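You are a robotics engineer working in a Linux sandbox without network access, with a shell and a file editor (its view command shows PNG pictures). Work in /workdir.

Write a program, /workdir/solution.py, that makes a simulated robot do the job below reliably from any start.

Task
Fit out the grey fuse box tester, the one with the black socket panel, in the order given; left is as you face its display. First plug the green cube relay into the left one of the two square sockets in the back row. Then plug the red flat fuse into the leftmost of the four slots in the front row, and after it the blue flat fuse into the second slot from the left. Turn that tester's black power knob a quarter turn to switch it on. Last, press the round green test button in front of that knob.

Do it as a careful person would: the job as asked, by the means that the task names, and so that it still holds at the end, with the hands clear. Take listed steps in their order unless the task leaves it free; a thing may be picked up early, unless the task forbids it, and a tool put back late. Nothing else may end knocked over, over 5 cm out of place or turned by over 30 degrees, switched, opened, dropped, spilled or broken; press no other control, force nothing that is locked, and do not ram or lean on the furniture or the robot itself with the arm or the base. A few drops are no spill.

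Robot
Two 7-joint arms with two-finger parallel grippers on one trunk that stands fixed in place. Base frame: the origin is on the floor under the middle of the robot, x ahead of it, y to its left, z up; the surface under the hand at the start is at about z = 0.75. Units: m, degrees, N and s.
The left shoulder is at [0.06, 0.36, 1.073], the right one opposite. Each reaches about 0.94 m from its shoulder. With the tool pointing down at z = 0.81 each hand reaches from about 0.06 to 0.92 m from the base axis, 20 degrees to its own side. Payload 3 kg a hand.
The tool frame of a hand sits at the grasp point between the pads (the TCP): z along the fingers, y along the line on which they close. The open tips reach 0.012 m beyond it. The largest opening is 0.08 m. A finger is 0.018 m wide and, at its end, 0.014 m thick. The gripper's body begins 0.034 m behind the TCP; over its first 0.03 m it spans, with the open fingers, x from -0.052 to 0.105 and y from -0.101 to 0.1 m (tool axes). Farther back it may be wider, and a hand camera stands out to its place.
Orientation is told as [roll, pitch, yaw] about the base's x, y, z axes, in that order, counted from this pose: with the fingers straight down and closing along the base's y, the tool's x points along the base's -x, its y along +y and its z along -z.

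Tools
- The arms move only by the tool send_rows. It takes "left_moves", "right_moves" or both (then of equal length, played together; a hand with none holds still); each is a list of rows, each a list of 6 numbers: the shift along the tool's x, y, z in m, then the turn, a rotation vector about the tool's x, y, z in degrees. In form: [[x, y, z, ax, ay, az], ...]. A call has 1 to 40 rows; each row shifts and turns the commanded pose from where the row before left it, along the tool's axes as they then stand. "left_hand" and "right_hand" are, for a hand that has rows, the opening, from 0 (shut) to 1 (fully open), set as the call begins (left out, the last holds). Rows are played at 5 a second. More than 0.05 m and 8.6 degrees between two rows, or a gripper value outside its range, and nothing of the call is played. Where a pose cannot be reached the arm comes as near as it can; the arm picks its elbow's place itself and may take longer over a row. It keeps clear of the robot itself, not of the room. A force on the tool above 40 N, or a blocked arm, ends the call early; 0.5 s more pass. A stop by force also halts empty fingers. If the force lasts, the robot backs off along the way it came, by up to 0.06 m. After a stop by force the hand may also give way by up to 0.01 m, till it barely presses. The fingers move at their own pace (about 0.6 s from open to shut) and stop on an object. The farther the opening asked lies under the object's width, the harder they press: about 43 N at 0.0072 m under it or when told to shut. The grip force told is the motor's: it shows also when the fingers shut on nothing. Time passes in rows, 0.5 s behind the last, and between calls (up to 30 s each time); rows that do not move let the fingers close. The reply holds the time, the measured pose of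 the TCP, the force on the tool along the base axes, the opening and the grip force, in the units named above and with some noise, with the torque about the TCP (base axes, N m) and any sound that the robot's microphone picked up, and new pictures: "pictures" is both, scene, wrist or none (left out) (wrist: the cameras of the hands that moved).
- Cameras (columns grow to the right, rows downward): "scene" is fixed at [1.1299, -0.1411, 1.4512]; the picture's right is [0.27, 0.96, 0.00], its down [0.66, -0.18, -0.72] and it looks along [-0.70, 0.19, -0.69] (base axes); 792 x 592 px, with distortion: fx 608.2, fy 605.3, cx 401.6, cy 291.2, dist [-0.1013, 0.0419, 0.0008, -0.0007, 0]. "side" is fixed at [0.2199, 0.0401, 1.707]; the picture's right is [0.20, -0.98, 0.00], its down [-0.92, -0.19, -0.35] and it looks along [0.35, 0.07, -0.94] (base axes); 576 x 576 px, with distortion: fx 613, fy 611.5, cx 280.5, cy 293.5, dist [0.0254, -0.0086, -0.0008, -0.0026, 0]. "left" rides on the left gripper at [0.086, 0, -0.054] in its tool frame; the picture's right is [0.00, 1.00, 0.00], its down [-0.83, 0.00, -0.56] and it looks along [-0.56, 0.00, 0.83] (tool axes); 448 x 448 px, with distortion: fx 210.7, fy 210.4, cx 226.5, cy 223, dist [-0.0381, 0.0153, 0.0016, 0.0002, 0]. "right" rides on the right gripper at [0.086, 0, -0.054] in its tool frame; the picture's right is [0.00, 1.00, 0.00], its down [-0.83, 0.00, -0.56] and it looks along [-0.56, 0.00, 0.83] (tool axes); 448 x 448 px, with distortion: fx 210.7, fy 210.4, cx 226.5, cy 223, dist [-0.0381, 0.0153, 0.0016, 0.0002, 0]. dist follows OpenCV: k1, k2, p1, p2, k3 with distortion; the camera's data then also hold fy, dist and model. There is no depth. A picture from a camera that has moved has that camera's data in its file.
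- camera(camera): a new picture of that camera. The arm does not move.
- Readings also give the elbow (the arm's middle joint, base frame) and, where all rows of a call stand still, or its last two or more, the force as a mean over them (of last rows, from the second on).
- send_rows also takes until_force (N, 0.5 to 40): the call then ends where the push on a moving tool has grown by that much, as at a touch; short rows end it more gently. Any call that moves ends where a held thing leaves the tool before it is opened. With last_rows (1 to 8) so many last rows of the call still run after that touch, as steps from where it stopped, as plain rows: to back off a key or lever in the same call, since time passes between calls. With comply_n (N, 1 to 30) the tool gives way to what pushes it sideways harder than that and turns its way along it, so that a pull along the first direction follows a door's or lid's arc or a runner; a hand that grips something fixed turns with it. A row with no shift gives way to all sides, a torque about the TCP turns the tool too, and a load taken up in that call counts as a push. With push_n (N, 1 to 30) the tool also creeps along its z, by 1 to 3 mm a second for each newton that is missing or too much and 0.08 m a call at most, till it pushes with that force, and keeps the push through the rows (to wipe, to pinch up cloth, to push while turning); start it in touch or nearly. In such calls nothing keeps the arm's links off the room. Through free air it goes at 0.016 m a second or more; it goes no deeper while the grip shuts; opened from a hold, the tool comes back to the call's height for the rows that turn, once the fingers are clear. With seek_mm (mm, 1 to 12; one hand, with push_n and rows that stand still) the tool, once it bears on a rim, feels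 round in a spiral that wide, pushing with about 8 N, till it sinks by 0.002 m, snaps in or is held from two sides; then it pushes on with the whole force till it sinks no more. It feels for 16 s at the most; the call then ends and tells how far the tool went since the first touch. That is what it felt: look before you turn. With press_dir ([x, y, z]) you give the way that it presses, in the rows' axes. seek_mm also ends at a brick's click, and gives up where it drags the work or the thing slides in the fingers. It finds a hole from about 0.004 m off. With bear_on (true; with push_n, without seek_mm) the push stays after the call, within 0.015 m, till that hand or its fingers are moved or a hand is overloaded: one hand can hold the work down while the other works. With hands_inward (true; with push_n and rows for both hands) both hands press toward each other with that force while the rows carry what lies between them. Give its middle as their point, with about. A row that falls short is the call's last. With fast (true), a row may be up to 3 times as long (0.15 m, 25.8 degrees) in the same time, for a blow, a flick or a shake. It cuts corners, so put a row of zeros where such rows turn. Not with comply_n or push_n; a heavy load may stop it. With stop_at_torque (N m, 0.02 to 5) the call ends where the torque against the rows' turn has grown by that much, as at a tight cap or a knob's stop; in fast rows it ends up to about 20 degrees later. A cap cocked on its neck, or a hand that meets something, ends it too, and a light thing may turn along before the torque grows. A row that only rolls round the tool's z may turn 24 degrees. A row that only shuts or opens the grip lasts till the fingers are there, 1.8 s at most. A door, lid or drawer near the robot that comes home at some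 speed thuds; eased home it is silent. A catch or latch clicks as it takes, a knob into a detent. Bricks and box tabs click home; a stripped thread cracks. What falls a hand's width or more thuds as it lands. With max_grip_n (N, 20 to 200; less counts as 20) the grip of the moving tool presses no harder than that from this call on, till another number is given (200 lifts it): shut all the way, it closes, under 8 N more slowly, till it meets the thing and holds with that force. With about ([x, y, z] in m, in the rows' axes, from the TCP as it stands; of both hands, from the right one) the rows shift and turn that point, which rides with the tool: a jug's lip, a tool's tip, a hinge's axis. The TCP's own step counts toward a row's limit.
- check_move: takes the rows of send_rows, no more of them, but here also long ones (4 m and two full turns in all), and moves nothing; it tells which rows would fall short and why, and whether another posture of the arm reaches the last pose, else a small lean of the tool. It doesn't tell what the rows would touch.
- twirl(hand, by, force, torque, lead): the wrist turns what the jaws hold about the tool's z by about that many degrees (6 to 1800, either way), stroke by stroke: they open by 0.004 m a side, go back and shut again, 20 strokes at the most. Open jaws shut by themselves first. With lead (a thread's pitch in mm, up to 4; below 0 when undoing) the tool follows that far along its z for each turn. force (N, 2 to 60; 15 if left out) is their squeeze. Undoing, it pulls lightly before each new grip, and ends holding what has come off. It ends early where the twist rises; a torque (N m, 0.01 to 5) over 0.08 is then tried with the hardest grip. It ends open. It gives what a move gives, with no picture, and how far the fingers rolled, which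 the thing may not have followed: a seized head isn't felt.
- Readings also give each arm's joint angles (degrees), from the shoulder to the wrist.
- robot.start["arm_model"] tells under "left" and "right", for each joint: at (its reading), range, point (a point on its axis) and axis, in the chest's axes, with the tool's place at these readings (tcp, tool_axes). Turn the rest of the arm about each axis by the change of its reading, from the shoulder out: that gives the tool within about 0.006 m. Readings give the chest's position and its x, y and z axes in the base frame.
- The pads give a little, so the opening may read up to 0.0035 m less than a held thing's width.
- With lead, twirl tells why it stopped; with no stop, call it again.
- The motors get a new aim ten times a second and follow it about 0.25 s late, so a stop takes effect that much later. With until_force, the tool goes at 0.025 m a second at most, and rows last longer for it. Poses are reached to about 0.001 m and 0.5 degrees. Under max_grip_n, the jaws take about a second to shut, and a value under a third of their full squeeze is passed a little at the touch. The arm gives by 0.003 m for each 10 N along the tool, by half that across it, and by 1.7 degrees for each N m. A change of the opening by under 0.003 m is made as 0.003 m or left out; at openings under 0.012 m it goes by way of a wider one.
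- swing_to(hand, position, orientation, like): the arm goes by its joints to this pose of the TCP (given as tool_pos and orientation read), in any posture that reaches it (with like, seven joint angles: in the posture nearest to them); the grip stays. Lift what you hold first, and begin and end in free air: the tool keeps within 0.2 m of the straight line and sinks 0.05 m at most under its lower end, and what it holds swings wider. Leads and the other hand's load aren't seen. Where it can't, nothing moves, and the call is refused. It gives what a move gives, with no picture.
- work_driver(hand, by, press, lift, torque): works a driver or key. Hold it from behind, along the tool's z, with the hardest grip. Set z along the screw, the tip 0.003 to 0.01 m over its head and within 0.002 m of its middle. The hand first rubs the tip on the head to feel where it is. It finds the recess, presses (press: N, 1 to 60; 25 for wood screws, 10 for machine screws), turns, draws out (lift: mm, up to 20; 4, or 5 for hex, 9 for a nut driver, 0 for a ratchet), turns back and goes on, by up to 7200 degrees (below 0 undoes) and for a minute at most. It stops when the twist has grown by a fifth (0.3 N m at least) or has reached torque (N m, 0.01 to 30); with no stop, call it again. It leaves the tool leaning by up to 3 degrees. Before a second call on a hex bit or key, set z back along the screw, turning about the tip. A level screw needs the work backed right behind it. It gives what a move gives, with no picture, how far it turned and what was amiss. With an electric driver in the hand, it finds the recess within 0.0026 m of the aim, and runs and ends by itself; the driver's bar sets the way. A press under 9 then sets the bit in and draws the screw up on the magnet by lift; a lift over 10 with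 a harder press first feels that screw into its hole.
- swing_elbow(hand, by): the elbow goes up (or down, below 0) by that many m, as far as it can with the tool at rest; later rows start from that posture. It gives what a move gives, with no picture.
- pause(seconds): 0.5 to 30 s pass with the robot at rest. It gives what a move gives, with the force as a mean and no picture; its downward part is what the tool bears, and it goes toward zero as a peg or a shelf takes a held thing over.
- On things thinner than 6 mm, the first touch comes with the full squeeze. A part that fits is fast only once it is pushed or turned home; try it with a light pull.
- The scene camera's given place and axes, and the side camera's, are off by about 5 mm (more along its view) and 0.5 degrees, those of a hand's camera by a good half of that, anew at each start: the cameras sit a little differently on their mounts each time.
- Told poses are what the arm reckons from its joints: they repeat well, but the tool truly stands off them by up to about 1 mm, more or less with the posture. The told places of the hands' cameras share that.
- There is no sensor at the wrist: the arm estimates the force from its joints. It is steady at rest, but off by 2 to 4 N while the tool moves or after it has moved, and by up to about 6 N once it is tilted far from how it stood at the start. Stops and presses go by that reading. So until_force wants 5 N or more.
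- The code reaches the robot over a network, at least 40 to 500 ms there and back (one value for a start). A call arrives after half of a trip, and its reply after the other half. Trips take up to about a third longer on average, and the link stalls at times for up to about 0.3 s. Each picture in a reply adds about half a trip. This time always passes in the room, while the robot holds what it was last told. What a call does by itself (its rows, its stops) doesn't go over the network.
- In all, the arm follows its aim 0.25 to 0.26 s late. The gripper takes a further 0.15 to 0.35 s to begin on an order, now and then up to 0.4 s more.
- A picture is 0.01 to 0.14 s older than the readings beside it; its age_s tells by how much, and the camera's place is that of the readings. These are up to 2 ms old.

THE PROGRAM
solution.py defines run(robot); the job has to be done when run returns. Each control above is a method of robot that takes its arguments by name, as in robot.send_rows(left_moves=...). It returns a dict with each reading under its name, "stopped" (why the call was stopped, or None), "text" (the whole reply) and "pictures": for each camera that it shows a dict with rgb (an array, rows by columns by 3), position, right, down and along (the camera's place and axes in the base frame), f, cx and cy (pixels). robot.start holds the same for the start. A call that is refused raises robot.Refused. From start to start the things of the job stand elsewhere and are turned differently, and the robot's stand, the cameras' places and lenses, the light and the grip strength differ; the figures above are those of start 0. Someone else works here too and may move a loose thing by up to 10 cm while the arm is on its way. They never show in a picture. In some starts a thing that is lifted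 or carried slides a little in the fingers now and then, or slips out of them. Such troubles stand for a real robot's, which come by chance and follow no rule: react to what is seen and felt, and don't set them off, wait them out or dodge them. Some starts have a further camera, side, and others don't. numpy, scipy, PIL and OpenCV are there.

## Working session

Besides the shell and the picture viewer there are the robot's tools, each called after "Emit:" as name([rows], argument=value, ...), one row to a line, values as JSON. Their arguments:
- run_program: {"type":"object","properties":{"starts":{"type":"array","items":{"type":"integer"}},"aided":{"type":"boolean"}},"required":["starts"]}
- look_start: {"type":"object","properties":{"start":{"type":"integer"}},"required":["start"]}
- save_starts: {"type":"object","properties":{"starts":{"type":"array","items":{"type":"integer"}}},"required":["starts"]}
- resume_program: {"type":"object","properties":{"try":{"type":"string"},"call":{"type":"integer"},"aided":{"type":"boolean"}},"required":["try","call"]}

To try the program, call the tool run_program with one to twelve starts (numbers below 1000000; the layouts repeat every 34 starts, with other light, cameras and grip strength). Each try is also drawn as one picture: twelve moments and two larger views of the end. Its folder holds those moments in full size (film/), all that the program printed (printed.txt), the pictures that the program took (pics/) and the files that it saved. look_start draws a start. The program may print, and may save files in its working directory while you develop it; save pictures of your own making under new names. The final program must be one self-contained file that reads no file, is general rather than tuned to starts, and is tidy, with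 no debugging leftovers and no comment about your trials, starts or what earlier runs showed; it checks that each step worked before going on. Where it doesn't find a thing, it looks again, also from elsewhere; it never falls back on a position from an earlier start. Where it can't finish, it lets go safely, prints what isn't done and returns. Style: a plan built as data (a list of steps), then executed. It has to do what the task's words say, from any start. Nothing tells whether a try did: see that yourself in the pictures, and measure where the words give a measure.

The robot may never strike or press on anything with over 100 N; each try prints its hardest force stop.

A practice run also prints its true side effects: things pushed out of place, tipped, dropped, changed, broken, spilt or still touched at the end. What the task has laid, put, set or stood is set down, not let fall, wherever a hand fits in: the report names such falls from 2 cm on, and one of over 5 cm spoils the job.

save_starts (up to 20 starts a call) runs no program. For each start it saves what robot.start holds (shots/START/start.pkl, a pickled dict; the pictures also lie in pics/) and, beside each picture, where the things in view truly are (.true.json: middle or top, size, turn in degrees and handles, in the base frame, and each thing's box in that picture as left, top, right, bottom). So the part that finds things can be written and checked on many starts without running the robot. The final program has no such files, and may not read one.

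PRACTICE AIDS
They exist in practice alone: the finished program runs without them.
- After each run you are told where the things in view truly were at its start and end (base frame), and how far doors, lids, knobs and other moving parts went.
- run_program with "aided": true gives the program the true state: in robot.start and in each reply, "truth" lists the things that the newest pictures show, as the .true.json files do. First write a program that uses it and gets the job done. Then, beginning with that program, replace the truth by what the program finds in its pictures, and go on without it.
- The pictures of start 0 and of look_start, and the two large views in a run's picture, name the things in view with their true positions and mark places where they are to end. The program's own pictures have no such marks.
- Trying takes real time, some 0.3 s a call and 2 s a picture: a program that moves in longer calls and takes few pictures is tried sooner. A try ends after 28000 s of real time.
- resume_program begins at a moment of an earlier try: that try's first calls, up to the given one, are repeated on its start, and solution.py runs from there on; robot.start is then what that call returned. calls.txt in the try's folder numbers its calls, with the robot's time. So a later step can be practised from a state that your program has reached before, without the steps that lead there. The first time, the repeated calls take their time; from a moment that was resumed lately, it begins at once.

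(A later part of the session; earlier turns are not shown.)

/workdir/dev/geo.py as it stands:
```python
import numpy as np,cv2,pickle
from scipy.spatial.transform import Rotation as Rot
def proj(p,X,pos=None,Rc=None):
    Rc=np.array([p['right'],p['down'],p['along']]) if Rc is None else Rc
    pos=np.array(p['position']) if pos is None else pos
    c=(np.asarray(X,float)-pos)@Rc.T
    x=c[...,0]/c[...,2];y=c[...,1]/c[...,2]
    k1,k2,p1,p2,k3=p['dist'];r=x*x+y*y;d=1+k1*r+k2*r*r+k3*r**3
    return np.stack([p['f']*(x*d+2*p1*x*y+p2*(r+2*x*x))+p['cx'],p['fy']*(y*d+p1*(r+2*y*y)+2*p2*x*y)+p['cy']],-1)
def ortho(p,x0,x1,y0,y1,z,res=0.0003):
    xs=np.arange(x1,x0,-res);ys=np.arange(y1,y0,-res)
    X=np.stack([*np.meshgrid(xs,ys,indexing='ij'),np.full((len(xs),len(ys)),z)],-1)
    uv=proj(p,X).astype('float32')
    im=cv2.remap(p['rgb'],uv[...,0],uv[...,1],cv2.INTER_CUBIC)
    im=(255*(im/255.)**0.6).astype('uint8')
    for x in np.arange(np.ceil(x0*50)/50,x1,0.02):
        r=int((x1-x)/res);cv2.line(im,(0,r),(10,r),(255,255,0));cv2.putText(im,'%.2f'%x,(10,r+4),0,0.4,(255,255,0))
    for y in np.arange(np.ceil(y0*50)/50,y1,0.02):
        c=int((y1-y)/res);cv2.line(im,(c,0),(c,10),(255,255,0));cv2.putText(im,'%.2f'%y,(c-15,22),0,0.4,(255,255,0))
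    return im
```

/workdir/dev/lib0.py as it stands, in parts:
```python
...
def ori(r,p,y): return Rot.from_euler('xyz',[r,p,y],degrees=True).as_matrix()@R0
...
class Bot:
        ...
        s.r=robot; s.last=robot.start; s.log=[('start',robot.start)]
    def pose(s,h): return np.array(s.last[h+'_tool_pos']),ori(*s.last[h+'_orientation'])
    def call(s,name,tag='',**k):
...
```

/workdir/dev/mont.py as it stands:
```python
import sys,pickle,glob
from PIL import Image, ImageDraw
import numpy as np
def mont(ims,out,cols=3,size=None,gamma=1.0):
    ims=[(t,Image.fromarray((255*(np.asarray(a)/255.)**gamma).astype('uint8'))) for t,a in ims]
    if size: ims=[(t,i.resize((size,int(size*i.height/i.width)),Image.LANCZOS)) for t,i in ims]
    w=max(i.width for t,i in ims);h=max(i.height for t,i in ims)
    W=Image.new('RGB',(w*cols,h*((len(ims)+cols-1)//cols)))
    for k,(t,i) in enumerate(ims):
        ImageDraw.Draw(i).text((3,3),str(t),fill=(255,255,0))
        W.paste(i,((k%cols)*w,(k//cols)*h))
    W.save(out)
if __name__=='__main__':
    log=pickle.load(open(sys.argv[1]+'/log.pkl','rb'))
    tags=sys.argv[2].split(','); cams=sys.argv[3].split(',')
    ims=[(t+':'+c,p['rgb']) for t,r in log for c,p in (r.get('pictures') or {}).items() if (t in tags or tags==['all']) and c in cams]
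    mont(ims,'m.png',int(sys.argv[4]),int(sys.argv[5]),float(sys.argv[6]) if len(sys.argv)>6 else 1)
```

Emit:
run_program(starts=[3,10,21], aided=true)

```text
start 3: the program ran to its end; ended at 75 s after 25 calls; force stops 0; side effects: none; picture: runs/005_start3/film.png
truly, at the start (base frame, m): cube relay middle [0.52, 0.214, 0.768], turned -69.0 degrees; fuse box tester horn relay socket top [0.722, 0.06, 0.79], turned -90.0 degrees; flat-pin fuse middle [0.45, 0.033, 0.754], turned 180.0 degrees; fuse box tester ten-amp slot top [0.645, 0.088, 0.79], turned -90.0 degrees; flat-pin fuse middle [0.45, -0.087, 0.754], turned 180.0 degrees; fuse box tester fifteen-amp slot top [0.645, 0.033, 0.79], turned -90.0 degrees; fuse box tester power switch middle [0.74, -0.165, 0.793], turned to 0.0 degrees (shut 0.0, open 90.0); fuse box tester test button middle [0.645, -0.165, 0.786], slid to -0.0 (shut 0.0, open 0.005); wire bundle middle [0.62, -0.43, 0.758], turned 179.0 degrees; flat-pin fuse middle [0.704, -0.348, 0.754], turned -104.0 degrees; flat-pin fuse middle [0.705, -0.286, 0.754], turned -74.0 degrees; wire bundle middle [0.62, -0.48, 0.758], turned -179.0 degrees; flat-pin fuse middle [0.754, -0.338, 0.754], turned -76.0 degrees; flat-pin fuse middle [0.755, -0.302, 0.754], turned -106.0 degrees; wire bundle middle [0.62, -0.53, 0.758], turned -179.0 degrees
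truly, at the end (base frame, m): cube relay middle [0.52, 0.214, 0.768], turned -69.0 degrees; fuse box tester horn relay socket top [0.722, 0.06, 0.79], turned -90.0 degrees; flat-pin fuse middle [0.45, 0.033, 0.754], turned 180.0 degrees; fuse box tester ten-amp slot top [0.645, 0.088, 0.79], turned -90.0 degrees; flat-pin fuse middle [0.45, -0.087, 0.754], turned 180.0 degrees; fuse box tester fifteen-amp slot top [0.645, 0.033, 0.79], turned -90.0 degrees; fuse box tester power switch middle [0.74, -0.165, 0.793], turned to 0.0 degrees (shut 0.0, open 90.0); fuse box tester test button middle [0.645, -0.165, 0.786], slid to -0.0 (shut 0.0, open 0.005); fuse box tester thirty-amp contact middle [0.645, -0.077, 0.791], slid to -0.0 (shut 0.0, open 0.002); fuse box tester twenty-amp contact middle [0.645, -0.022, 0.791], slid to -0.0 (shut 0.0, open 0.002); fuse box tester fifteen-amp contact middle [0.645, 0.033, 0.791], slid to -0.0 (shut 0.0, open 0.002); fuse box tester ten-amp contact middle [0.645, 0.088, 0.791], slid to -0.0 (shut 0.0, open 0.002); flat-pin fuse middle [0.705, -0.286, 0.754], turned -74.0 degrees; flat-pin fuse middle [0.704, -0.348, 0.754], turned -104.0 degrees; flat-pin fuse middle [0.755, -0.302, 0.754], turned -106.0 degrees; wire bundle middle [0.62, -0.43, 0.758], turned 179.0 degrees
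truly, parts that move: fuse box tester power switch turns from 0 (shut) to 90 (open) degrees: 0 at the start, 0 to 0 on the way, 0 at the end; fuse box tester test button slides from 0 (shut) to 5 (open) mm: -0 at the start, -0 to -0 on the way, -0 at the end; taping machine winding ring turns from 0 (shut) to 360 (open) degrees: -0 at the start, -0 to -0 on the way, -0 at the end; taping machine hood turns from 0 (shut) to 85 (open) degrees: -0 at the start, -0 to -0 on the way, -0 at the end; taping machine carriage slides from 0 (shut) to 98 (open) mm: 0 at the start, 0 to 0 on the way, 0 at the end; fuse box tester twenty-amp contact slides from 0 (shut) to 2 (open) mm: -0 at the start, -0 to -0 on the way, -0 at the end; fuse box tester fifteen-amp contact slides from 0 (shut) to 2 (open) mm: -0 at the start, -0 to -0 on the way, -0 at the end; fuse box tester thirty-amp contact slides from 0 (shut) to 2 (open) mm: -0 at the start, -0 to -0 on the way, -0 at the end
ints allow a turn about the tool's z of: [210.0, -160.0]"]
R5 t 46.3 right [0.7066, -0.048, 0.9039] [-0.2, -15.4, 129.9] F [-1.6, 1.6, 0.8] M [-0.29, -0.4, 0.14] gap 0.0799 gf 0.0 J [-6.1, 51.0, 40.2, 78.8, -17.2, 63.7, -98.3] stop None ["right joints allow a turn about the tool's z of: [240.0, -120.0]"]
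R6 t 51.0 right [0.6082, 0.004, 0.8902] [0.1, -15.2, 0.1] F [1.5, 0.3, -1.1] M [0.08, -0.23, 0.18] gap 0.0799 gf 0.1 J [35.7, 27.5, -1.6, 112.5, -16.4, 28.3, 47.9] stop None ["right joints allow a turn about the tool's z of: [120.0, -280.0]"]
K0 t 53.1 right [0.7131, -0.1644, 0.9018] [-0.3, 0.2, 0.0] F [-0.7, 0.1, -0.9] M [-0.05, -0.26, 0.26] gap 0.0799 gf 0.0 J [14.2, 34.1, 2.9, 95.2, -2.3, 51.0, 18.2] stop None ["right joints allow a turn about the tool's z of: [130.0, -250.0]"]
K1 t 55.7 right [0.7363, -0.1693, 0.9042] [-0.1, 9.9, 45.0] F [-0.3, 0.9, -1.6] M [-0.48, -0.06, 0.18] gap 0.0799 gf 0.1 J [10.7, 43.1, 8.5, 78.1, -11.2, 68.3, -22.6] stop None ["right joints allow a turn about the tool's z of: [160.0, -200.0]"]
K2 t 58.0 right [0.7393, -0.1715, 0.9051] [0.0, 10.1, 90.0] F [-1.5, 0.6, -1.6] M [-0.23, -0.41, 0.15] gap 0.0799 gf 0.1 J [6.9, 40.5, 13.8, 84.4, -21.3, 60.9, -61.0] stop None ["right joints allow a turn about the tool's z of: [210.0, -160.0]"]
K3 t 62.9 right [0.7222, -0.147, 0.9013] [0.4, 0.1, -45.0] F [0.0, 1.3, -0.6] M [-0.3, -0.17, 0.12] gap 0.0799 gf 0.1 J [21.7, 36.3, -4.7, 91.8, 3.9, 51.8, 60.6] stop None ["right joints allow a turn about the tool's z of: [80.0, -300.0]"]
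F0 t 65.7 right [0.4614, -0.0873, 0.8131] [-0.1, 0.1, -0.2] F [0.9, 0.8, -0.8] M [-0.16, -0.28, 0.23] gap 0.0799 gf 0.1 J [27.9, 18.7, 5.6, 139.6, -4.9, 22.0, 37.9] stop None ["right joints allow a turn about the tool's z of: [130.0, -290.0]"]
F1 t 69.4 right [0.4506, -0.1088, 0.8095] [-0.3, 10.0, -90.0] F [0.0, 1.8, 0.9] M [-0.24, -0.11, 0.02] gap 0.0799 gf 0.0 J [31.1, 16.8, 3.3, 145.1, 30.6, 14.7, 94.8] stop None ["right joints allow a turn about the tool's z of: [30.0, -360.0]"]
F2 t 71.5 right [0.4501, -0.1315, 0.7922] [0.1, 39.6, -90.0] F [0.4, 1.2, -1.2] M [-0.09, -0.07, 0.16] gap 0.0799 gf 0.0 J [-7.6, 23.4, 31.6, 142.3, 85.2, 24.7, 28.9] stop None ["right joints allow a turn about the tool's z of: [90.0, -350.0]"]
F3 t 75.3 right [0.4879, -0.0871, 0.799] [0.3, 30.1, 0.3] F [-2.0, -1.3, -3.0] M [-0.07, -0.3, 0.13] gap 0.0799 gf 0.1 J [11.1, 34.0, 17.7, 114.2, 4.8, 59.9, 24.7] stop None ["right joints allow a turn about the tool's z of: [110.0, -270.0]"]

start 10: the program ran to its end; ended at 72 s after 25 calls; force stops 0; side effects: none; picture: runs/005_start10/film.png
truly, at the start (base frame, m): cube relay middle [0.61, 0.101, 0.768], turned 126.0 degrees; fuse box tester horn relay socket top [0.672, 0.01, 0.79], turned -90.0 degrees; flat-pin fuse middle [0.4, -0.017, 0.754], turned 180.0 degrees; fuse box tester ten-amp slot top [0.595, 0.038, 0.79], turned -90.0 degrees; flat-pin fuse middle [0.4, -0.137, 0.754], turned 180.0 degrees; fuse box tester fifteen-amp slot top [0.595, -0.017, 0.79], turned -90.0 degrees; fuse box tester power switch middle [0.69, -0.215, 0.793], turned to 0.0 degrees (shut 0.0, open 90.0); fuse box tester test button middle [0.595, -0.215, 0.786], slid to -0.0 (shut 0.0, open 0.005); fuse box tester ten-amp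 contact middle [0.595, 0.038, 0.791], slid to -0.0 (shut 0.0, open 0.002); fuse box tester fifteen-amp contact middle [0.595, -0.017, 0.791], slid to -0.0 (shut 0.0, open 0.002); fuse box tester thirty-amp contact middle [0.595, -0.127, 0.791], slid to -0.0 (shut 0.0, open 0.002); fuse box tester twenty-amp contact middle [0.595, -0.072, 0.791], slid to -0.0 (shut 0.0, open 0.002); flat-pin fuse middle [0.655, -0.336, 0.754], turned -74.0 degrees; flat-pin fuse middle [0.654, -0.398, 0.754], turned -104.0 degrees; wire bundle middle [0.57, -0.48, 0.758], turned 179.0 degrees; flat-pin fuse middle [0.705, -0.352, 0.754], turned -106.0 degrees
truly, at the end (base frame, m): cube relay middle [0.61, 0.101, 0.768], turned 126.0 degrees; fuse box tester horn relay socket top [0.672, 0.01, 0.79], turned -90.0 degrees; flat-pin fuse middle [0.4, -0.017, 0.754], turned 180.0 degrees; fuse box tester ten-amp slot top [0.595, 0.038, 0.79], turned -90.0 degrees; flat-pin fuse middle [0.4, -0.137, 0.754], turned 180.0 degrees; fuse box tester fifteen-amp slot top [0.595, -0.017, 0.79], turned -90.0 degrees; fuse box tester power switch middle [0.69, -0.215, 0.793], turned to 0.0 degrees (shut 0.0, open 90.0); fuse box tester test button middle [0.595, -0.215, 0.786], slid to -0.0 (shut 0.0, open 0.005); fuse box tester thirty-amp contact middle [0.595, -0.127, 0.791], slid to -0.0 (shut 0.0, open 0.002); fuse box tester twenty-amp contact middle [0.595, -0.072, 0.791], slid to -0.0 (shut 0.0, open 0.002); fuse box tester fifteen-amp contact middle [0.595, -0.017, 0.791], slid to -0.0 (shut 0.0, open 0.002); fuse box tester ten-amp contact middle [0.595, 0.038, 0.791], slid to -0.0 (shut 0.0, open 0.002); flat-pin fuse middle [0.655, -0.336, 0.754], turned -74.0 degrees; flat-pin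 fuse middle [0.654, -0.398, 0.754], turned -104.0 degrees; flat-pin fuse middle [0.705, -0.352, 0.754], turned -106.0 degrees; wire bundle middle [0.57, -0.48, 0.758], turned 179.0 degrees
truly, parts that move: fuse box tester power switch turns from 0 (shut) to 90 (open) degrees: 0 at the start, 0 to 0 on the way, 0 at the end; fuse box tester test button slides from 0 (shut) to 5 (open) mm: -0 at the start, -0 to -0 on the way, -0 at the end; fuse box tester ten-amp contact slides from 0 (shut) to 2 (open) mm: -0 at the start, -0 to -0 on the way, -0 at the end; fuse box tester fifteen-amp contact slides from 0 (shut) to 2 (open) mm: -0 at the start, -0 to -0 on the way, -0 at the end; fuse box tester thirty-amp contact slides from 0 (shut) to 2 (open) mm: -0 at the start, -0 to -0 on the way, -0 at the end; fuse box tester twenty-amp contact slides from 0 (shut) to 2 (open) mm: -0 at the start, -0 to -0 on the way, -0 at the end; taping machine winding ring turns from 0 (shut) to 360 (open) degrees: -0 at the start, -0 to -0 on the way, -0 at the end; taping machine carriage slides from 0 (shut) to 98 (open) mm: 0 at the start, 0 to 0 on the way, 0 at the end
.9, -63.4] stop None ["right joints allow a turn about the tool's z of: [200.0, -170.0]"]
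R5 t 43.2 right [0.6569, -0.0981, 0.9039] [-0.2, -15.1, 130.2] F [-0.3, -0.4, 0.5] M [0.02, 0.06, -0.01] gap 0.08 gf 0.1 J [-10.8, 37.4, 36.4, 98.9, -8.5, 54.9, -104.4] stop None ["right joints allow a turn about the tool's z of: [240.0, -130.0]"]
R6 t 47.8 right [0.5578, -0.0452, 0.8909] [0.0, -14.7, 0.0] F [1.6, -0.5, 0.2] M [0.19, 0.2, 0.08] gap 0.08 gf 0.1 J [38.6, 18.4, -6.1, 127.6, -16.1, 22.6, 47.3] stop None ["right joints allow a turn about the tool's z of: [120.0, -280.0]"]
K0 t 50.0 right [0.6635, -0.2148, 0.9022] [-0.1, -0.4, 0.2] F [0.8, 0.3, 0.7] M [0.08, 0.15, 0.15] gap 0.08 gf 0.0 J [15.7, 24.3, -2.3, 111.7, 1.1, 43.7, 12.6] stop None ["right joints allow a turn about the tool's z of: [140.0, -250.0]"]
K1 t 52.4 right [0.6853, -0.2197, 0.904] [0.4, 9.9, 44.8] F [-0.1, -0.4, 1.6] M [0.3, 0.25, -0.14] gap 0.08 gf 0.0 J [11.0, 31.5, 3.2, 97.7, -7.4, 59.8, -26.6] stop None ["right joints allow a turn about the tool's z of: [180.0, -200.0]"]
K2 t 54.9 right [0.6901, -0.2218, 0.9051] [0.2, 10.3, 90.3] F [-1.0, -0.6, 1.0] M [0.1, 0.05, -0.09] gap 0.08 gf 0.0 J [6.9, 29.4, 8.5, 102.4, -17.8, 52.6, -64.5] stop None ["right joints allow a turn about the tool's z of: [220.0, -160.0]"]
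K3 t 59.8 right [0.6713, -0.1962, 0.9013] [0.1, -0.3, -45.3] F [0.4, -1.3, 0.6] M [0.19, 0.26, 0.04] gap 0.08 gf 0.1 J [23.0, 26.5, -8.6, 108.6, 5.1, 45.1, 57.1] stop None ["right joints allow a turn about the tool's z of: [90.0, -300.0]"]
F0 t 62.2 right [0.4124, -0.1377, 0.8124] [0.2, 0.1, 0.1] F [1.4, -0.6, 1.7] M [0.32, 0.33, 0.02] gap 0.08 gf 0.0 J [28.6, 11.6, 3.2, 152.5, -1.5, 15.9, 33.1] stop None ["right joints allow a turn about the tool's z of: [130.0, -290.0]"]
F1 t 65.8 right [0.4005, -0.1588, 0.8098] [0.2, 9.8, -89.9] F [0.5, -0.7, 1.8] M [0.17, 0.21, -0.07] gap 0.08 gf 0.0 J [28.2, 10.3, 6.5, 156.2, 41.6, 10.3, 83.7] stop None ["right joints allow a turn about the tool's z of: [40.0, -360.0]"]
F2 t 67.8 right [0.4001, -0.1814, 0.7914] [0.0, 40.1, -90.2] F [0.4, -0.9, 1.4] M [-0.31, -0.02, 0.02] gap 0.08 gf 0.1 J [3.7, 15.2, 15.3, 152.2, 91.7, 33.8, 20.5] stop None ["right joints allow a turn about the tool's z of: [90.0, -230.0]"]
F3 t 71.4 right [0.4381, -0.1366, 0.7992] [0.0, 30.1, 0.0] F [-1.0, -2.5, 3.0] M [0.2, -0.01, -0.16] gap 0.08 gf 0.0 J [17.0, 25.0, 9.1, 128.4, 10.9, 54.7, 17.6] stop None ["right joints allow a turn about the tool's z of: [110.0, -270.0]"]

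start 21: the program ran to its end; ended at 78 s after 25 calls; force stops 0; side effects: none; picture: runs/005_start21/film.png
truly, at the start (base frame, m): cube relay middle [0.463, 0.31, 0.768], turned 68.0 degrees; fuse box tester horn relay socket top [0.672, 0.11, 0.79], turned -90.0 degrees; flat-pin fuse middle [0.4, 0.083, 0.754], turned 180.0 degrees; fuse box tester ten-amp slot top [0.595, 0.138, 0.79], turned -90.0 degrees; flat-pin fuse middle [0.4, -0.037, 0.754], turned 180.0 degrees; fuse box tester fifteen-amp slot top [0.595, 0.083, 0.79], turned -90.0 degrees; fuse box tester power switch middle [0.69, -0.115, 0.793], turned to 0.0 degrees (shut 0.0, open 90.0); fuse box tester test button middle [0.595, -0.115, 0.786], slid to -0.0 (shut 0.0, open 0.005); flat-pin fuse middle [0.654, -0.298, 0.754], turned -104.0 degrees; flat-pin fuse middle [0.655, -0.236, 0.754], turned -74.0 degrees; flat-pin fuse middle [0.704, -0.288, 0.754], turned -76.0 degrees; wire bundle middle [0.57, -0.38, 0.758], turned 179.0 degrees; flat-pin fuse middle [0.705, -0.252, 0.754], turned -106.0 degrees; wire bundle middle [0.57, -0.43, 0.758], turned -179.0 degrees; cube relay middle [0.801, -0.3, 0.768], turned -174.0 degrees; cube relay middle [0.8, -0.241, 0.768], turned -179.0 degrees
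truly, at the end (base frame, m): cube relay middle [0.463, 0.31, 0.768], turned 68.0 degrees; fuse box tester horn relay socket top [0.672, 0.11, 0.79], turned -90.0 degrees; flat-pin fuse middle [0.4, 0.083, 0.754], turned 180.0 degrees; fuse box tester ten-amp slot top [0.595, 0.138, 0.79], turned -90.0 degrees; flat-pin fuse middle [0.4, -0.037, 0.754], turned 180.0 degrees; fuse box tester fifteen-amp slot top [0.595, 0.083, 0.79], turned -90.0 degrees; fuse box tester power switch middle [0.69, -0.115, 0.793], turned to 0.0 degrees (shut 0.0, open 90.0); fuse box tester test button middle [0.595, -0.115, 0.786], slid to -0.0 (shut 0.0, open 0.005); fuse box tester thirty-amp contact middle [0.595, -0.027, 0.791], slid to -0.0 (shut 0.0, open 0.002); fuse box tester twenty-amp contact middle [0.595, 0.028, 0.791], slid to -0.0 (shut 0.0, open 0.002); fuse box tester fifteen-amp contact middle [0.595, 0.083, 0.791], slid to -0.0 (shut 0.0, open 0.002); fuse box tester ten-amp contact middle [0.595, 0.138, 0.791], slid to -0.0 (shut 0.0, open 0.002); flat-pin fuse middle [0.655, -0.236, 0.754], turned -74.0 degrees; flat-pin fuse middle [0.654, -0.298, 0.754], turned -104.0 degrees; flat-pin fuse middle [0.705, -0.252, 0.754], turned -106.0 degrees; continuity tester test button middle [0.595, 0.585, 0.791], slid to -0.0 (shut 0.0, open 0.005)
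truly, parts that move: fuse box tester power switch turns from 0 (shut) to 90 (open) degrees: 0 at the start, 0 to 0 on the way, 0 at the end; fuse box tester test button slides from 0 (shut) to 5 (open) mm: -0 at the start, -0 to -0 on the way, -0 at the end; taping machine hood turns from 0 (shut) to 85 (open) degrees: -0 at the start, -0 to -0 on the way, -0 at the end; fuse box tester ten-amp contact slides from 0 (shut) to 2 (open) mm: -0 at the start, -0 to -0 on the way, -0 at the end; fuse box tester fifteen-amp contact slides from 0 (shut) to 2 (open) mm: -0 at the start, -0 to -0 on the way, -0 at the end; fuse box tester twenty-amp contact slides from 0 (shut) to 2 (open) mm: -0 at the start, -0 to -0 on the way, -0 at the end; fuse box tester thirty-amp contact slides from 0 (shut) to 2 (open) mm: -0 at the start, -0 to -0 on the way, -0 at the end; taping machine winding ring turns from 0 (shut) to 360 (open) degrees: -0 at the start, -0 to -0 on the way, -0 at the end
op None ["right joints allow a turn about the tool's z of: [190.0, -170.0]"]
R5 t 47.4 right [0.6568, 0.0017, 0.9047] [0.1, -15.0, 130.1] F [-0.5, 1.8, -1.4] M [-0.31, -0.07, 0.02] gap 0.08 gf 0.1 J [-4.3, 47.2, 42.0, 87.0, -17.2, 59.0, -92.5] stop None ["right joints allow a turn about the tool's z of: [230.0, -130.0]"]
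R6 t 52.3 right [0.5572, 0.0555, 0.8907] [0.1, -15.0, 0.0] F [1.8, -1.2, 1.0] M [0.2, 0.2, 0.09] gap 0.08 gf 0.1 J [41.7, 26.3, -1.0, 113.8, -18.9, 29.7, 56.4] stop None ["right joints allow a turn about the tool's z of: [110.0, -290.0]"]
K0 t 54.8 right [0.664, -0.1147, 0.9015] [0.0, 0.2, 0.2] F [1.7, 1.9, 0.9] M [-0.18, 0.23, 0.03] gap 0.08 gf 0.1 J [18.6, 29.3, 3.8, 103.4, -2.4, 47.6, 23.3] stop None ["right joints allow a turn about the tool's z of: [130.0, -260.0]"]
K1 t 57.5 right [0.6853, -0.1209, 0.9043] [-0.1, 9.8, 45.0] F [-1.0, 1.3, 1.9] M [-0.28, 0.1, 0.02] gap 0.08 gf 0.0 J [14.3, 36.9, 9.4, 88.8, -10.6, 64.1, -17.3] stop None ["right joints allow a turn about the tool's z of: [160.0, -210.0]"]
K2 t 60.1 right [0.6904, -0.1206, 0.9046] [0.1, 10.2, 89.8] F [1.7, 0.0, 2.5] M [-0.04, 0.25, 0.05] gap 0.08 gf 0.0 J [10.7, 35.6, 14.6, 92.7, -20.9, 58.6, -54.9] stop None ["right joints allow a turn about the tool's z of: [210.0, -170.0]"]
K3 t 65.0 right [0.6711, -0.0966, 0.9017] [0.1, 0.1, -44.6] F [1.3, 0.5, -0.5] M [-0.18, 0.18, 0.07] gap 0.08 gf 0.1 J [26.5, 31.3, -3.7, 100.1, 2.6, 48.7, 66.3] stop None ["right joints allow a turn about the tool's z of: [80.0, -300.0]"]
F0 t 67.7 right [0.4131, -0.0363, 0.8127] [-0.1, 0.2, -0.5] F [1.4, 2.5, -1.3] M [-0.37, 0.21, 0.14] gap 0.08 gf 0.2 J [34.3, 18.1, 7.3, 140.7, -5.9, 21.6, 47.2] stop None ["right joints allow a turn about the tool's z of: [120.0, -290.0]"]
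F1 t 71.5 right [0.4002, -0.0589, 0.8093] [0.1, 9.9, -89.8] F [-0.5, 2.0, -1.2] M [-0.18, -0.16, -0.01] gap 0.08 gf 0.1 J [38.0, 15.9, 5.7, 147.8, 30.3, 11.1, 103.8] stop None ["right joints allow a turn about the tool's z of: [30.0, -360.0]"]
F2 t 73.8 right [0.3994, -0.0817, 0.7922] [0.0, 40.1, -89.9] F [-1.7, -0.1, -1.9] M [-0.08, -0.44, -0.32] gap 0.08 gf 0.2 J [-15.8, 28.7, 49.3, 143.5, 99.3, 14.2, 18.7] stop None ["right joints allow a turn about the tool's z of: [180.0, -230.0]"]
F3 t 77.7 right [0.4389, -0.0368, 0.7987] [0.1, 30.3, -0.2] F [-1.6, -0.5, -0.5] M [-0.27, -0.03, -0.07] gap 0.08 gf 0.1 J [10.1, 33.7, 25.5, 118.1, 3.7, 56.1, 32.4] stop None ["right joints allow a turn about the tool's z of: [100.0, -280.0]"]
```

```bash
cd /workdir; python3 dev/mont.py runs/005_start10 L2,L5,Lslot,K1,K2,F2 left,right 3 600 0.7
cat > dev/ba.py <<'E'
import sys;sys.path.insert(0,'dev')
from geo import *
from lib0 import ori
from scipy.optimize import least_squares
from scipy.ndimage import map_coordinates, gaussian_filter
np.set_printoptions(precision=2,suppress=True,linewidth=200)
# tester frame: origin horn socket top
def rects(g):
    x1,x2,hx,hy=g[:4]
    return [(x1,0.028-0.055*i,hx,hy) for i in range(4)]+[(x2,0,g[4],g[5]),(x2,g[6],g[4],g[5])]
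def edgepts(g):
    P=[];N=[]
    for x,y,hx,hy in rects(g):
        for s in(-1,1):
            for t in np.linspace(-.8,.8,7): P.append([x+s*hx,y+t*hy,g[7]]);N.append([0,1,0])
            for t in (-.4,0,.4): P.append([x+t*hx,y+s*hy,g[7]]);N.append([1,0,0])
    return np.array(P),np.array(N,float)
def cen(g):
    return np.repeat([[x,y,g[7]] for x,y,_,_ in rects(g)],20,0)
def campose(v,m):
    p,Rt=v['p'],v['Rt'];Rc=np.array([p['right'],p['down'],p['along']])
    return np.array(p['position'])+Rt@m[:3], Rot.from_rotvec(m[3:]).as_matrix()@Rc
def measure(v,m,g,S,k):
    P,T=edgepts(g);pos,Rc=campose(v,m)
    uv=proj(v['p'],P+S,pos,Rc);t=proj(v['p'],P+S+T*1e-3,pos,Rc)-uv;t/=np.linalg.norm(t,axis=1)[:,None]
    n=np.c_[-t[:,1],t[:,0]];n*=np.sign(((uv-proj(v['p'],cen(g)+S,pos,Rc))*n).sum(1))[:,None]
    s=np.arange(-k,k+.01,.25)
    q=uv[:,None]+s[None,:,None]*n[:,None]
    prof=map_coordinates(v['g'],[q[...,1],q[...,0]],order=3,mode='nearest')
    d=-(prof[:,2:]-prof[:,:-2]);i=d.argmax(1);ok=(i>0)&(i<d.shape[1]-1)&(d.max(1)>12)
    i=np.clip(i,1,d.shape[1]-2);r=np.arange(len(i));a,b,c=d[r,i-1],d[r,i],d[r,i+1]
    off=s[i+1]+.25*.5*(a-c)/np.minimum(a-2*b+c,-1e-6)
    ok&=(uv>5).all(1)&(uv<443).all(1)
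    return uv+off[:,None]*n,n,ok
runs=sys.argv[1:]
V=[];SS=[]
for ri,r in enumerate(runs):
    log=pickle.load(open(r+'/log.pkl','rb'))
    S=np.array([t['top'] for t in log[0][1]['truth'] if 'horn relay' in t['name']][0])
    for t,rep in log:
        if t[0] in 'LR' :
            h='left' if t[0]=='L' else 'right';p=rep['pictures'][h]
            V.append(dict(tag=(r,t),p=p,Rt=ori(*rep[h+'_orientation']),S=S,mi=ri*2+(h=='right'),g=gaussian_filter(p['rgb'].astype(float).mean(2),.5),tp=np.array(rep[h+'_tool_pos'])))
g=np.array([-.099,-.028,.006,.019,.0065,.019,-.10,0.0]);M=np.zeros((2*len(runs),9))
for k in (5,4,3,2,2):
    obs=[measure(v,M[v['mi'],:6],g,v['S']+M[v['mi'],6:],k) for v in V]
    def res(x,split=False):
        g=x[:8];M=x[8:].reshape(-1,9);P,_=edgepts(g);out=[]
        for v,(q,n,ok) in zip(V,obs):
            m=M[v['mi']];out.append((((proj(v['p'],P+v['S']+m[6:],*campose(v,m[:6]))-q)*n).sum(1))[ok])
        if split: return out
        return np.concatenate(out+[(M[:,6:]/.001).ravel()*.5])
    x=least_squares(res,np.r_[g,M.ravel()],loss='cauchy',f_scale=.5,x_scale=1e-3).x
    g=x[:8];M=x[8:].reshape(-1,9)
print('g',g*1000);print(np.c_[M[:,:3]*1000,np.degrees(M[:,3:6]),M[:,6:]*1000])
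print([(v['tag'][1],len(r),round(float(np.median(abs(r))),2)) for v,r in zip(V,res(x,True))])
pickle.dump((runs,M),open('dev/M.pkl','wb'))
for v in V[:2]: print(v['Rt'].T@(v['p']['position']-v['tp'])*1000, np.array([v['p'][k] for k in('right','down','along')])@v['Rt']*100)
E
python3 dev/ba.py runs/005_start3 runs/005_start10 runs/005_start21
```

```text
g [-98.06 -30.55   5.8   18.3    5.87  18.33 -99.96   0.8 ]
[[ 0.44 -0.74 -1.4   0.44 -0.45  0.02  0.12 -0.46 -0.48]
 [-1.93  1.2   0.01 -0.18 -0.15  0.1   0.04 -0.61  0.43]
 [ 5.97 -2.17  0.37  0.3  -0.45  0.11 -1.32 -0.7  -0.44]
 [-3.29  2.55  3.9  -0.36 -0.14 -0.15 -0.17  0.23  0.78]
 [-1.15 -1.4  -0.63 -0.25  0.19 -0.05  0.87  1.43 -0.49]
 [-1.77  1.05  2.86 -0.15  0.38  0.12 -0.01  0.14  0.33]]
[('L0', 120, 0.12), ('L1', 120, 0.26), ('L2', 120, 0.21), ('L3', 120, 0.2), ('L4', 120, 0.2), ('L5', 66, 0.14), ('L6', 120, 0.12), ('Lslot', 118, 0.34), ('R0', 120, 0.14), ('R1', 120, 0.12), ('R2', 120, 0.17), ('R3', 120, 0.1), ('R4', 120, 0.1), ('R5', 66, 0.4), ('R6', 120, 0.1), ('L0', 120, 0.13), ('L1', 120, 0.14), ('L2', 120, 0.1), ('L3', 120, 0.09), ('L4', 120, 0.13), ('L5', 66, 0.22), ('L6', 120, 0.14), ('Lslot', 120, 0.2), ('R0', 120, 0.09), ('R1', 120, 0.09), ('R2', 120, 0.09), ('R3', 120, 0.09), ('R4', 120, 0.14), ('R5', 66, 0.2), ('R6', 120, 0.14), ('L0', 120, 0.11), ('L1', 120, 0.11), ('L2', 120, 0.12), ('L3', 120, 0.12), ('L4', 120, 0.17), ('L5', 67, 0.17), ('L6', 120, 0.19), ('Lslot', 118, 0.2), ('R0', 120, 0.25), ('R1', 120, 0.23), ('R2', 120, 0.22), ('R3', 120, 0.22), ('R4', 120, 0.24), ('R5', 66, 0.37), ('R6', 120, 0.29)]
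[ 85.8   -0.15 -54.2 ] [[ -0.02 100.    -0.02]
 [-82.78  -0.02 -56.1 ]
 [-56.1    0.01  82.78]]
[ 85.89   0.11 -54.29] [[ -0.12 100.     0.01]
 [-82.74  -0.1  -56.16]
 [-56.16  -0.08  82.74]]
```

View /workdir/m.png

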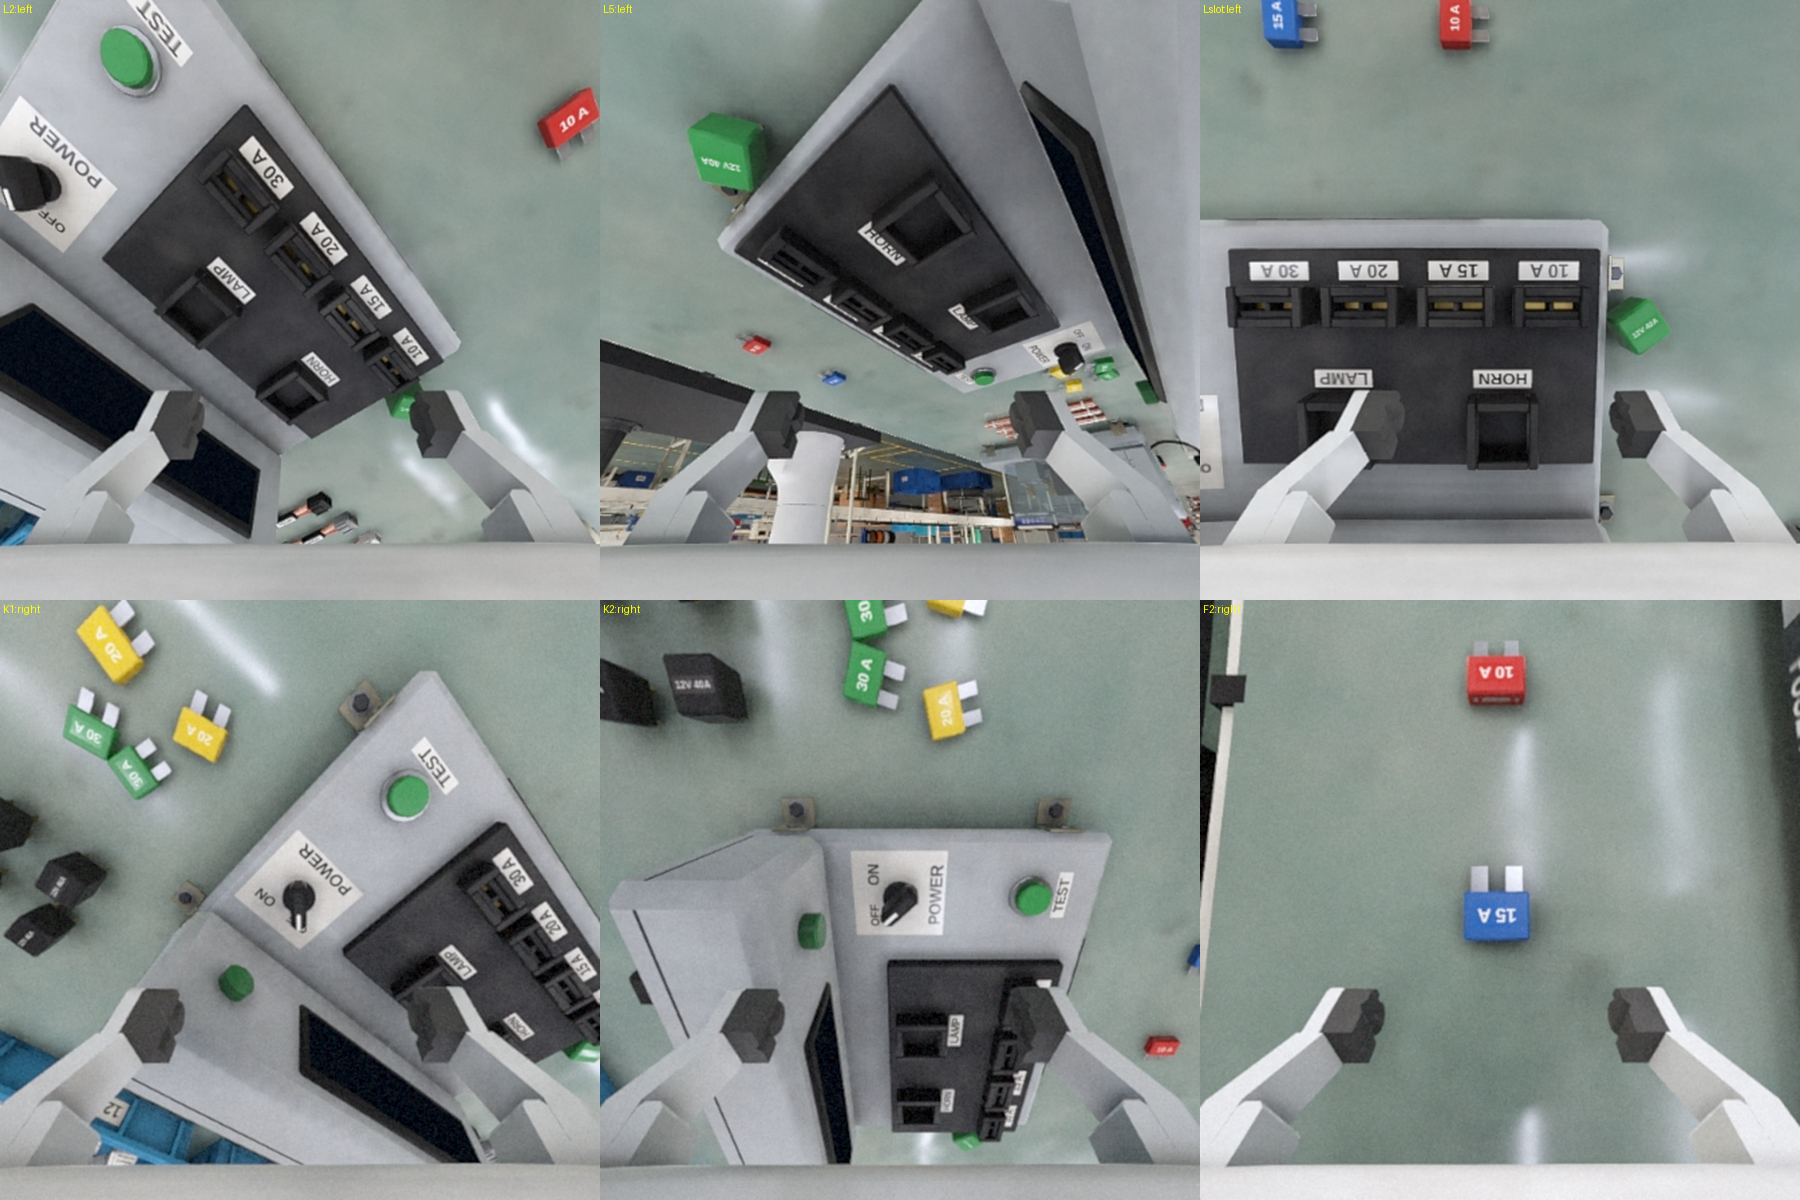

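```bash
cd /workdir; cat > dev/wire.py <<'E'
import sys;sys.path.insert(0,'dev')
from geo import *
from lib0 import ori
from mont import mont
import itertools
runs,M=pickle.load(open('dev/M.pkl','rb'))
def getview(ri,tag):
    log=pickle.load(open(runs[ri]+'/log.pkl','rb'))
    S=np.array([t['top'] for t in log[0][1]['truth'] if 'horn relay' in t['name']][0])
    rep=dict(log)[tag];h='left' if tag[0]=='L' else 'right';p=rep['pictures'][h];m=M[2*ri+(h=='right')]
    Rt=ori(*rep[h+'_orientation']);Rc=np.array([p['right'],p['down'],p['along']])
    return p,np.array(p['position'])+Rt@m[:3]-S-m[6:],Rot.from_rotvec(m[3:6]).as_matrix()@Rc
def box(lo,hi,yaw=0,c=(0,0,0)):
    V=np.array(list(itertools.product(*zip(lo,hi))));V=V@Rot.from_euler('z',yaw,degrees=True).as_matrix().T+c
    return [(V[i],V[j]) for i in range(8) for j in range(i) if bin(i^j).count('1')==1]
def draw(ri,tag,E,centre,half,Z=5,gamma=.55):
    p,pos,Rc=getview(ri,tag)
    c=proj(p,np.array(centre),pos,Rc)
    A=np.array([[Z,0,-Z*(c[0]-half)],[0,Z,-Z*(c[1]-half)]])
    im=cv2.warpAffine(p['rgb'],A,(int(2*half*Z),int(2*half*Z)),flags=cv2.INTER_CUBIC)
    im=(255*(im/255.)**gamma).astype('uint8')
    for a,b in E:
        uv=proj(p,np.linspace(a,b,12),pos,Rc)@A[:,:2].T+A[:,2]
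        cv2.polylines(im,[np.round(uv*16).astype('int32')],False,(255,60,0),1,cv2.LINE_AA,4)
    return tag,im
if __name__=='__main__':
    H=0.012
    E=box((-.0205,-.0205,0),(.0205,.0205,H))+box((-.0155,-.0155,H),(.0155,.0155,H))
    E+=box((-.011,-.021,0),(.011,.021,H),0,(-.077,.028,0))+box((-.006,-.016,H),(.006,.016,H),0,(-.077,.028,0))
    E+=box((-.011,-.021,0),(.011,.021,H),0,(-.077,-.027,0))
    K=box((-.013,-.004,.0),(.013,.004,.016),45,(.018,-.225,0))
    T=box((-.137,-.268,-.04),(.14,.065,-.01))+box((.073,-.268,-.01),(.135,.065,.085))+box((-.114,-.173,-.01),(.027,.058,0))
    mont([draw(1,'L6',E,(-.04,0,0),60),draw(1,'L4',E,(-.04,0,0),60),draw(1,'Lslot',E,(-.077,0,0),60),draw(1,'K2',K,(.018,-.225,0),30,10),draw(1,'K0',K,(.018,-.225,0),30,10),draw(1,'K1',K,(.018,-.225,0),30,10),draw(1,'K2',T,(0,-.2,0),200,1.5),draw(1,'L4',T,(0,-.05,0),200,1.5),draw(1,'L0',T,(-.02,-.05,0),200,1.5)],'m.png',3)
E
python3 dev/wire.py
```

```text
(no output)
```

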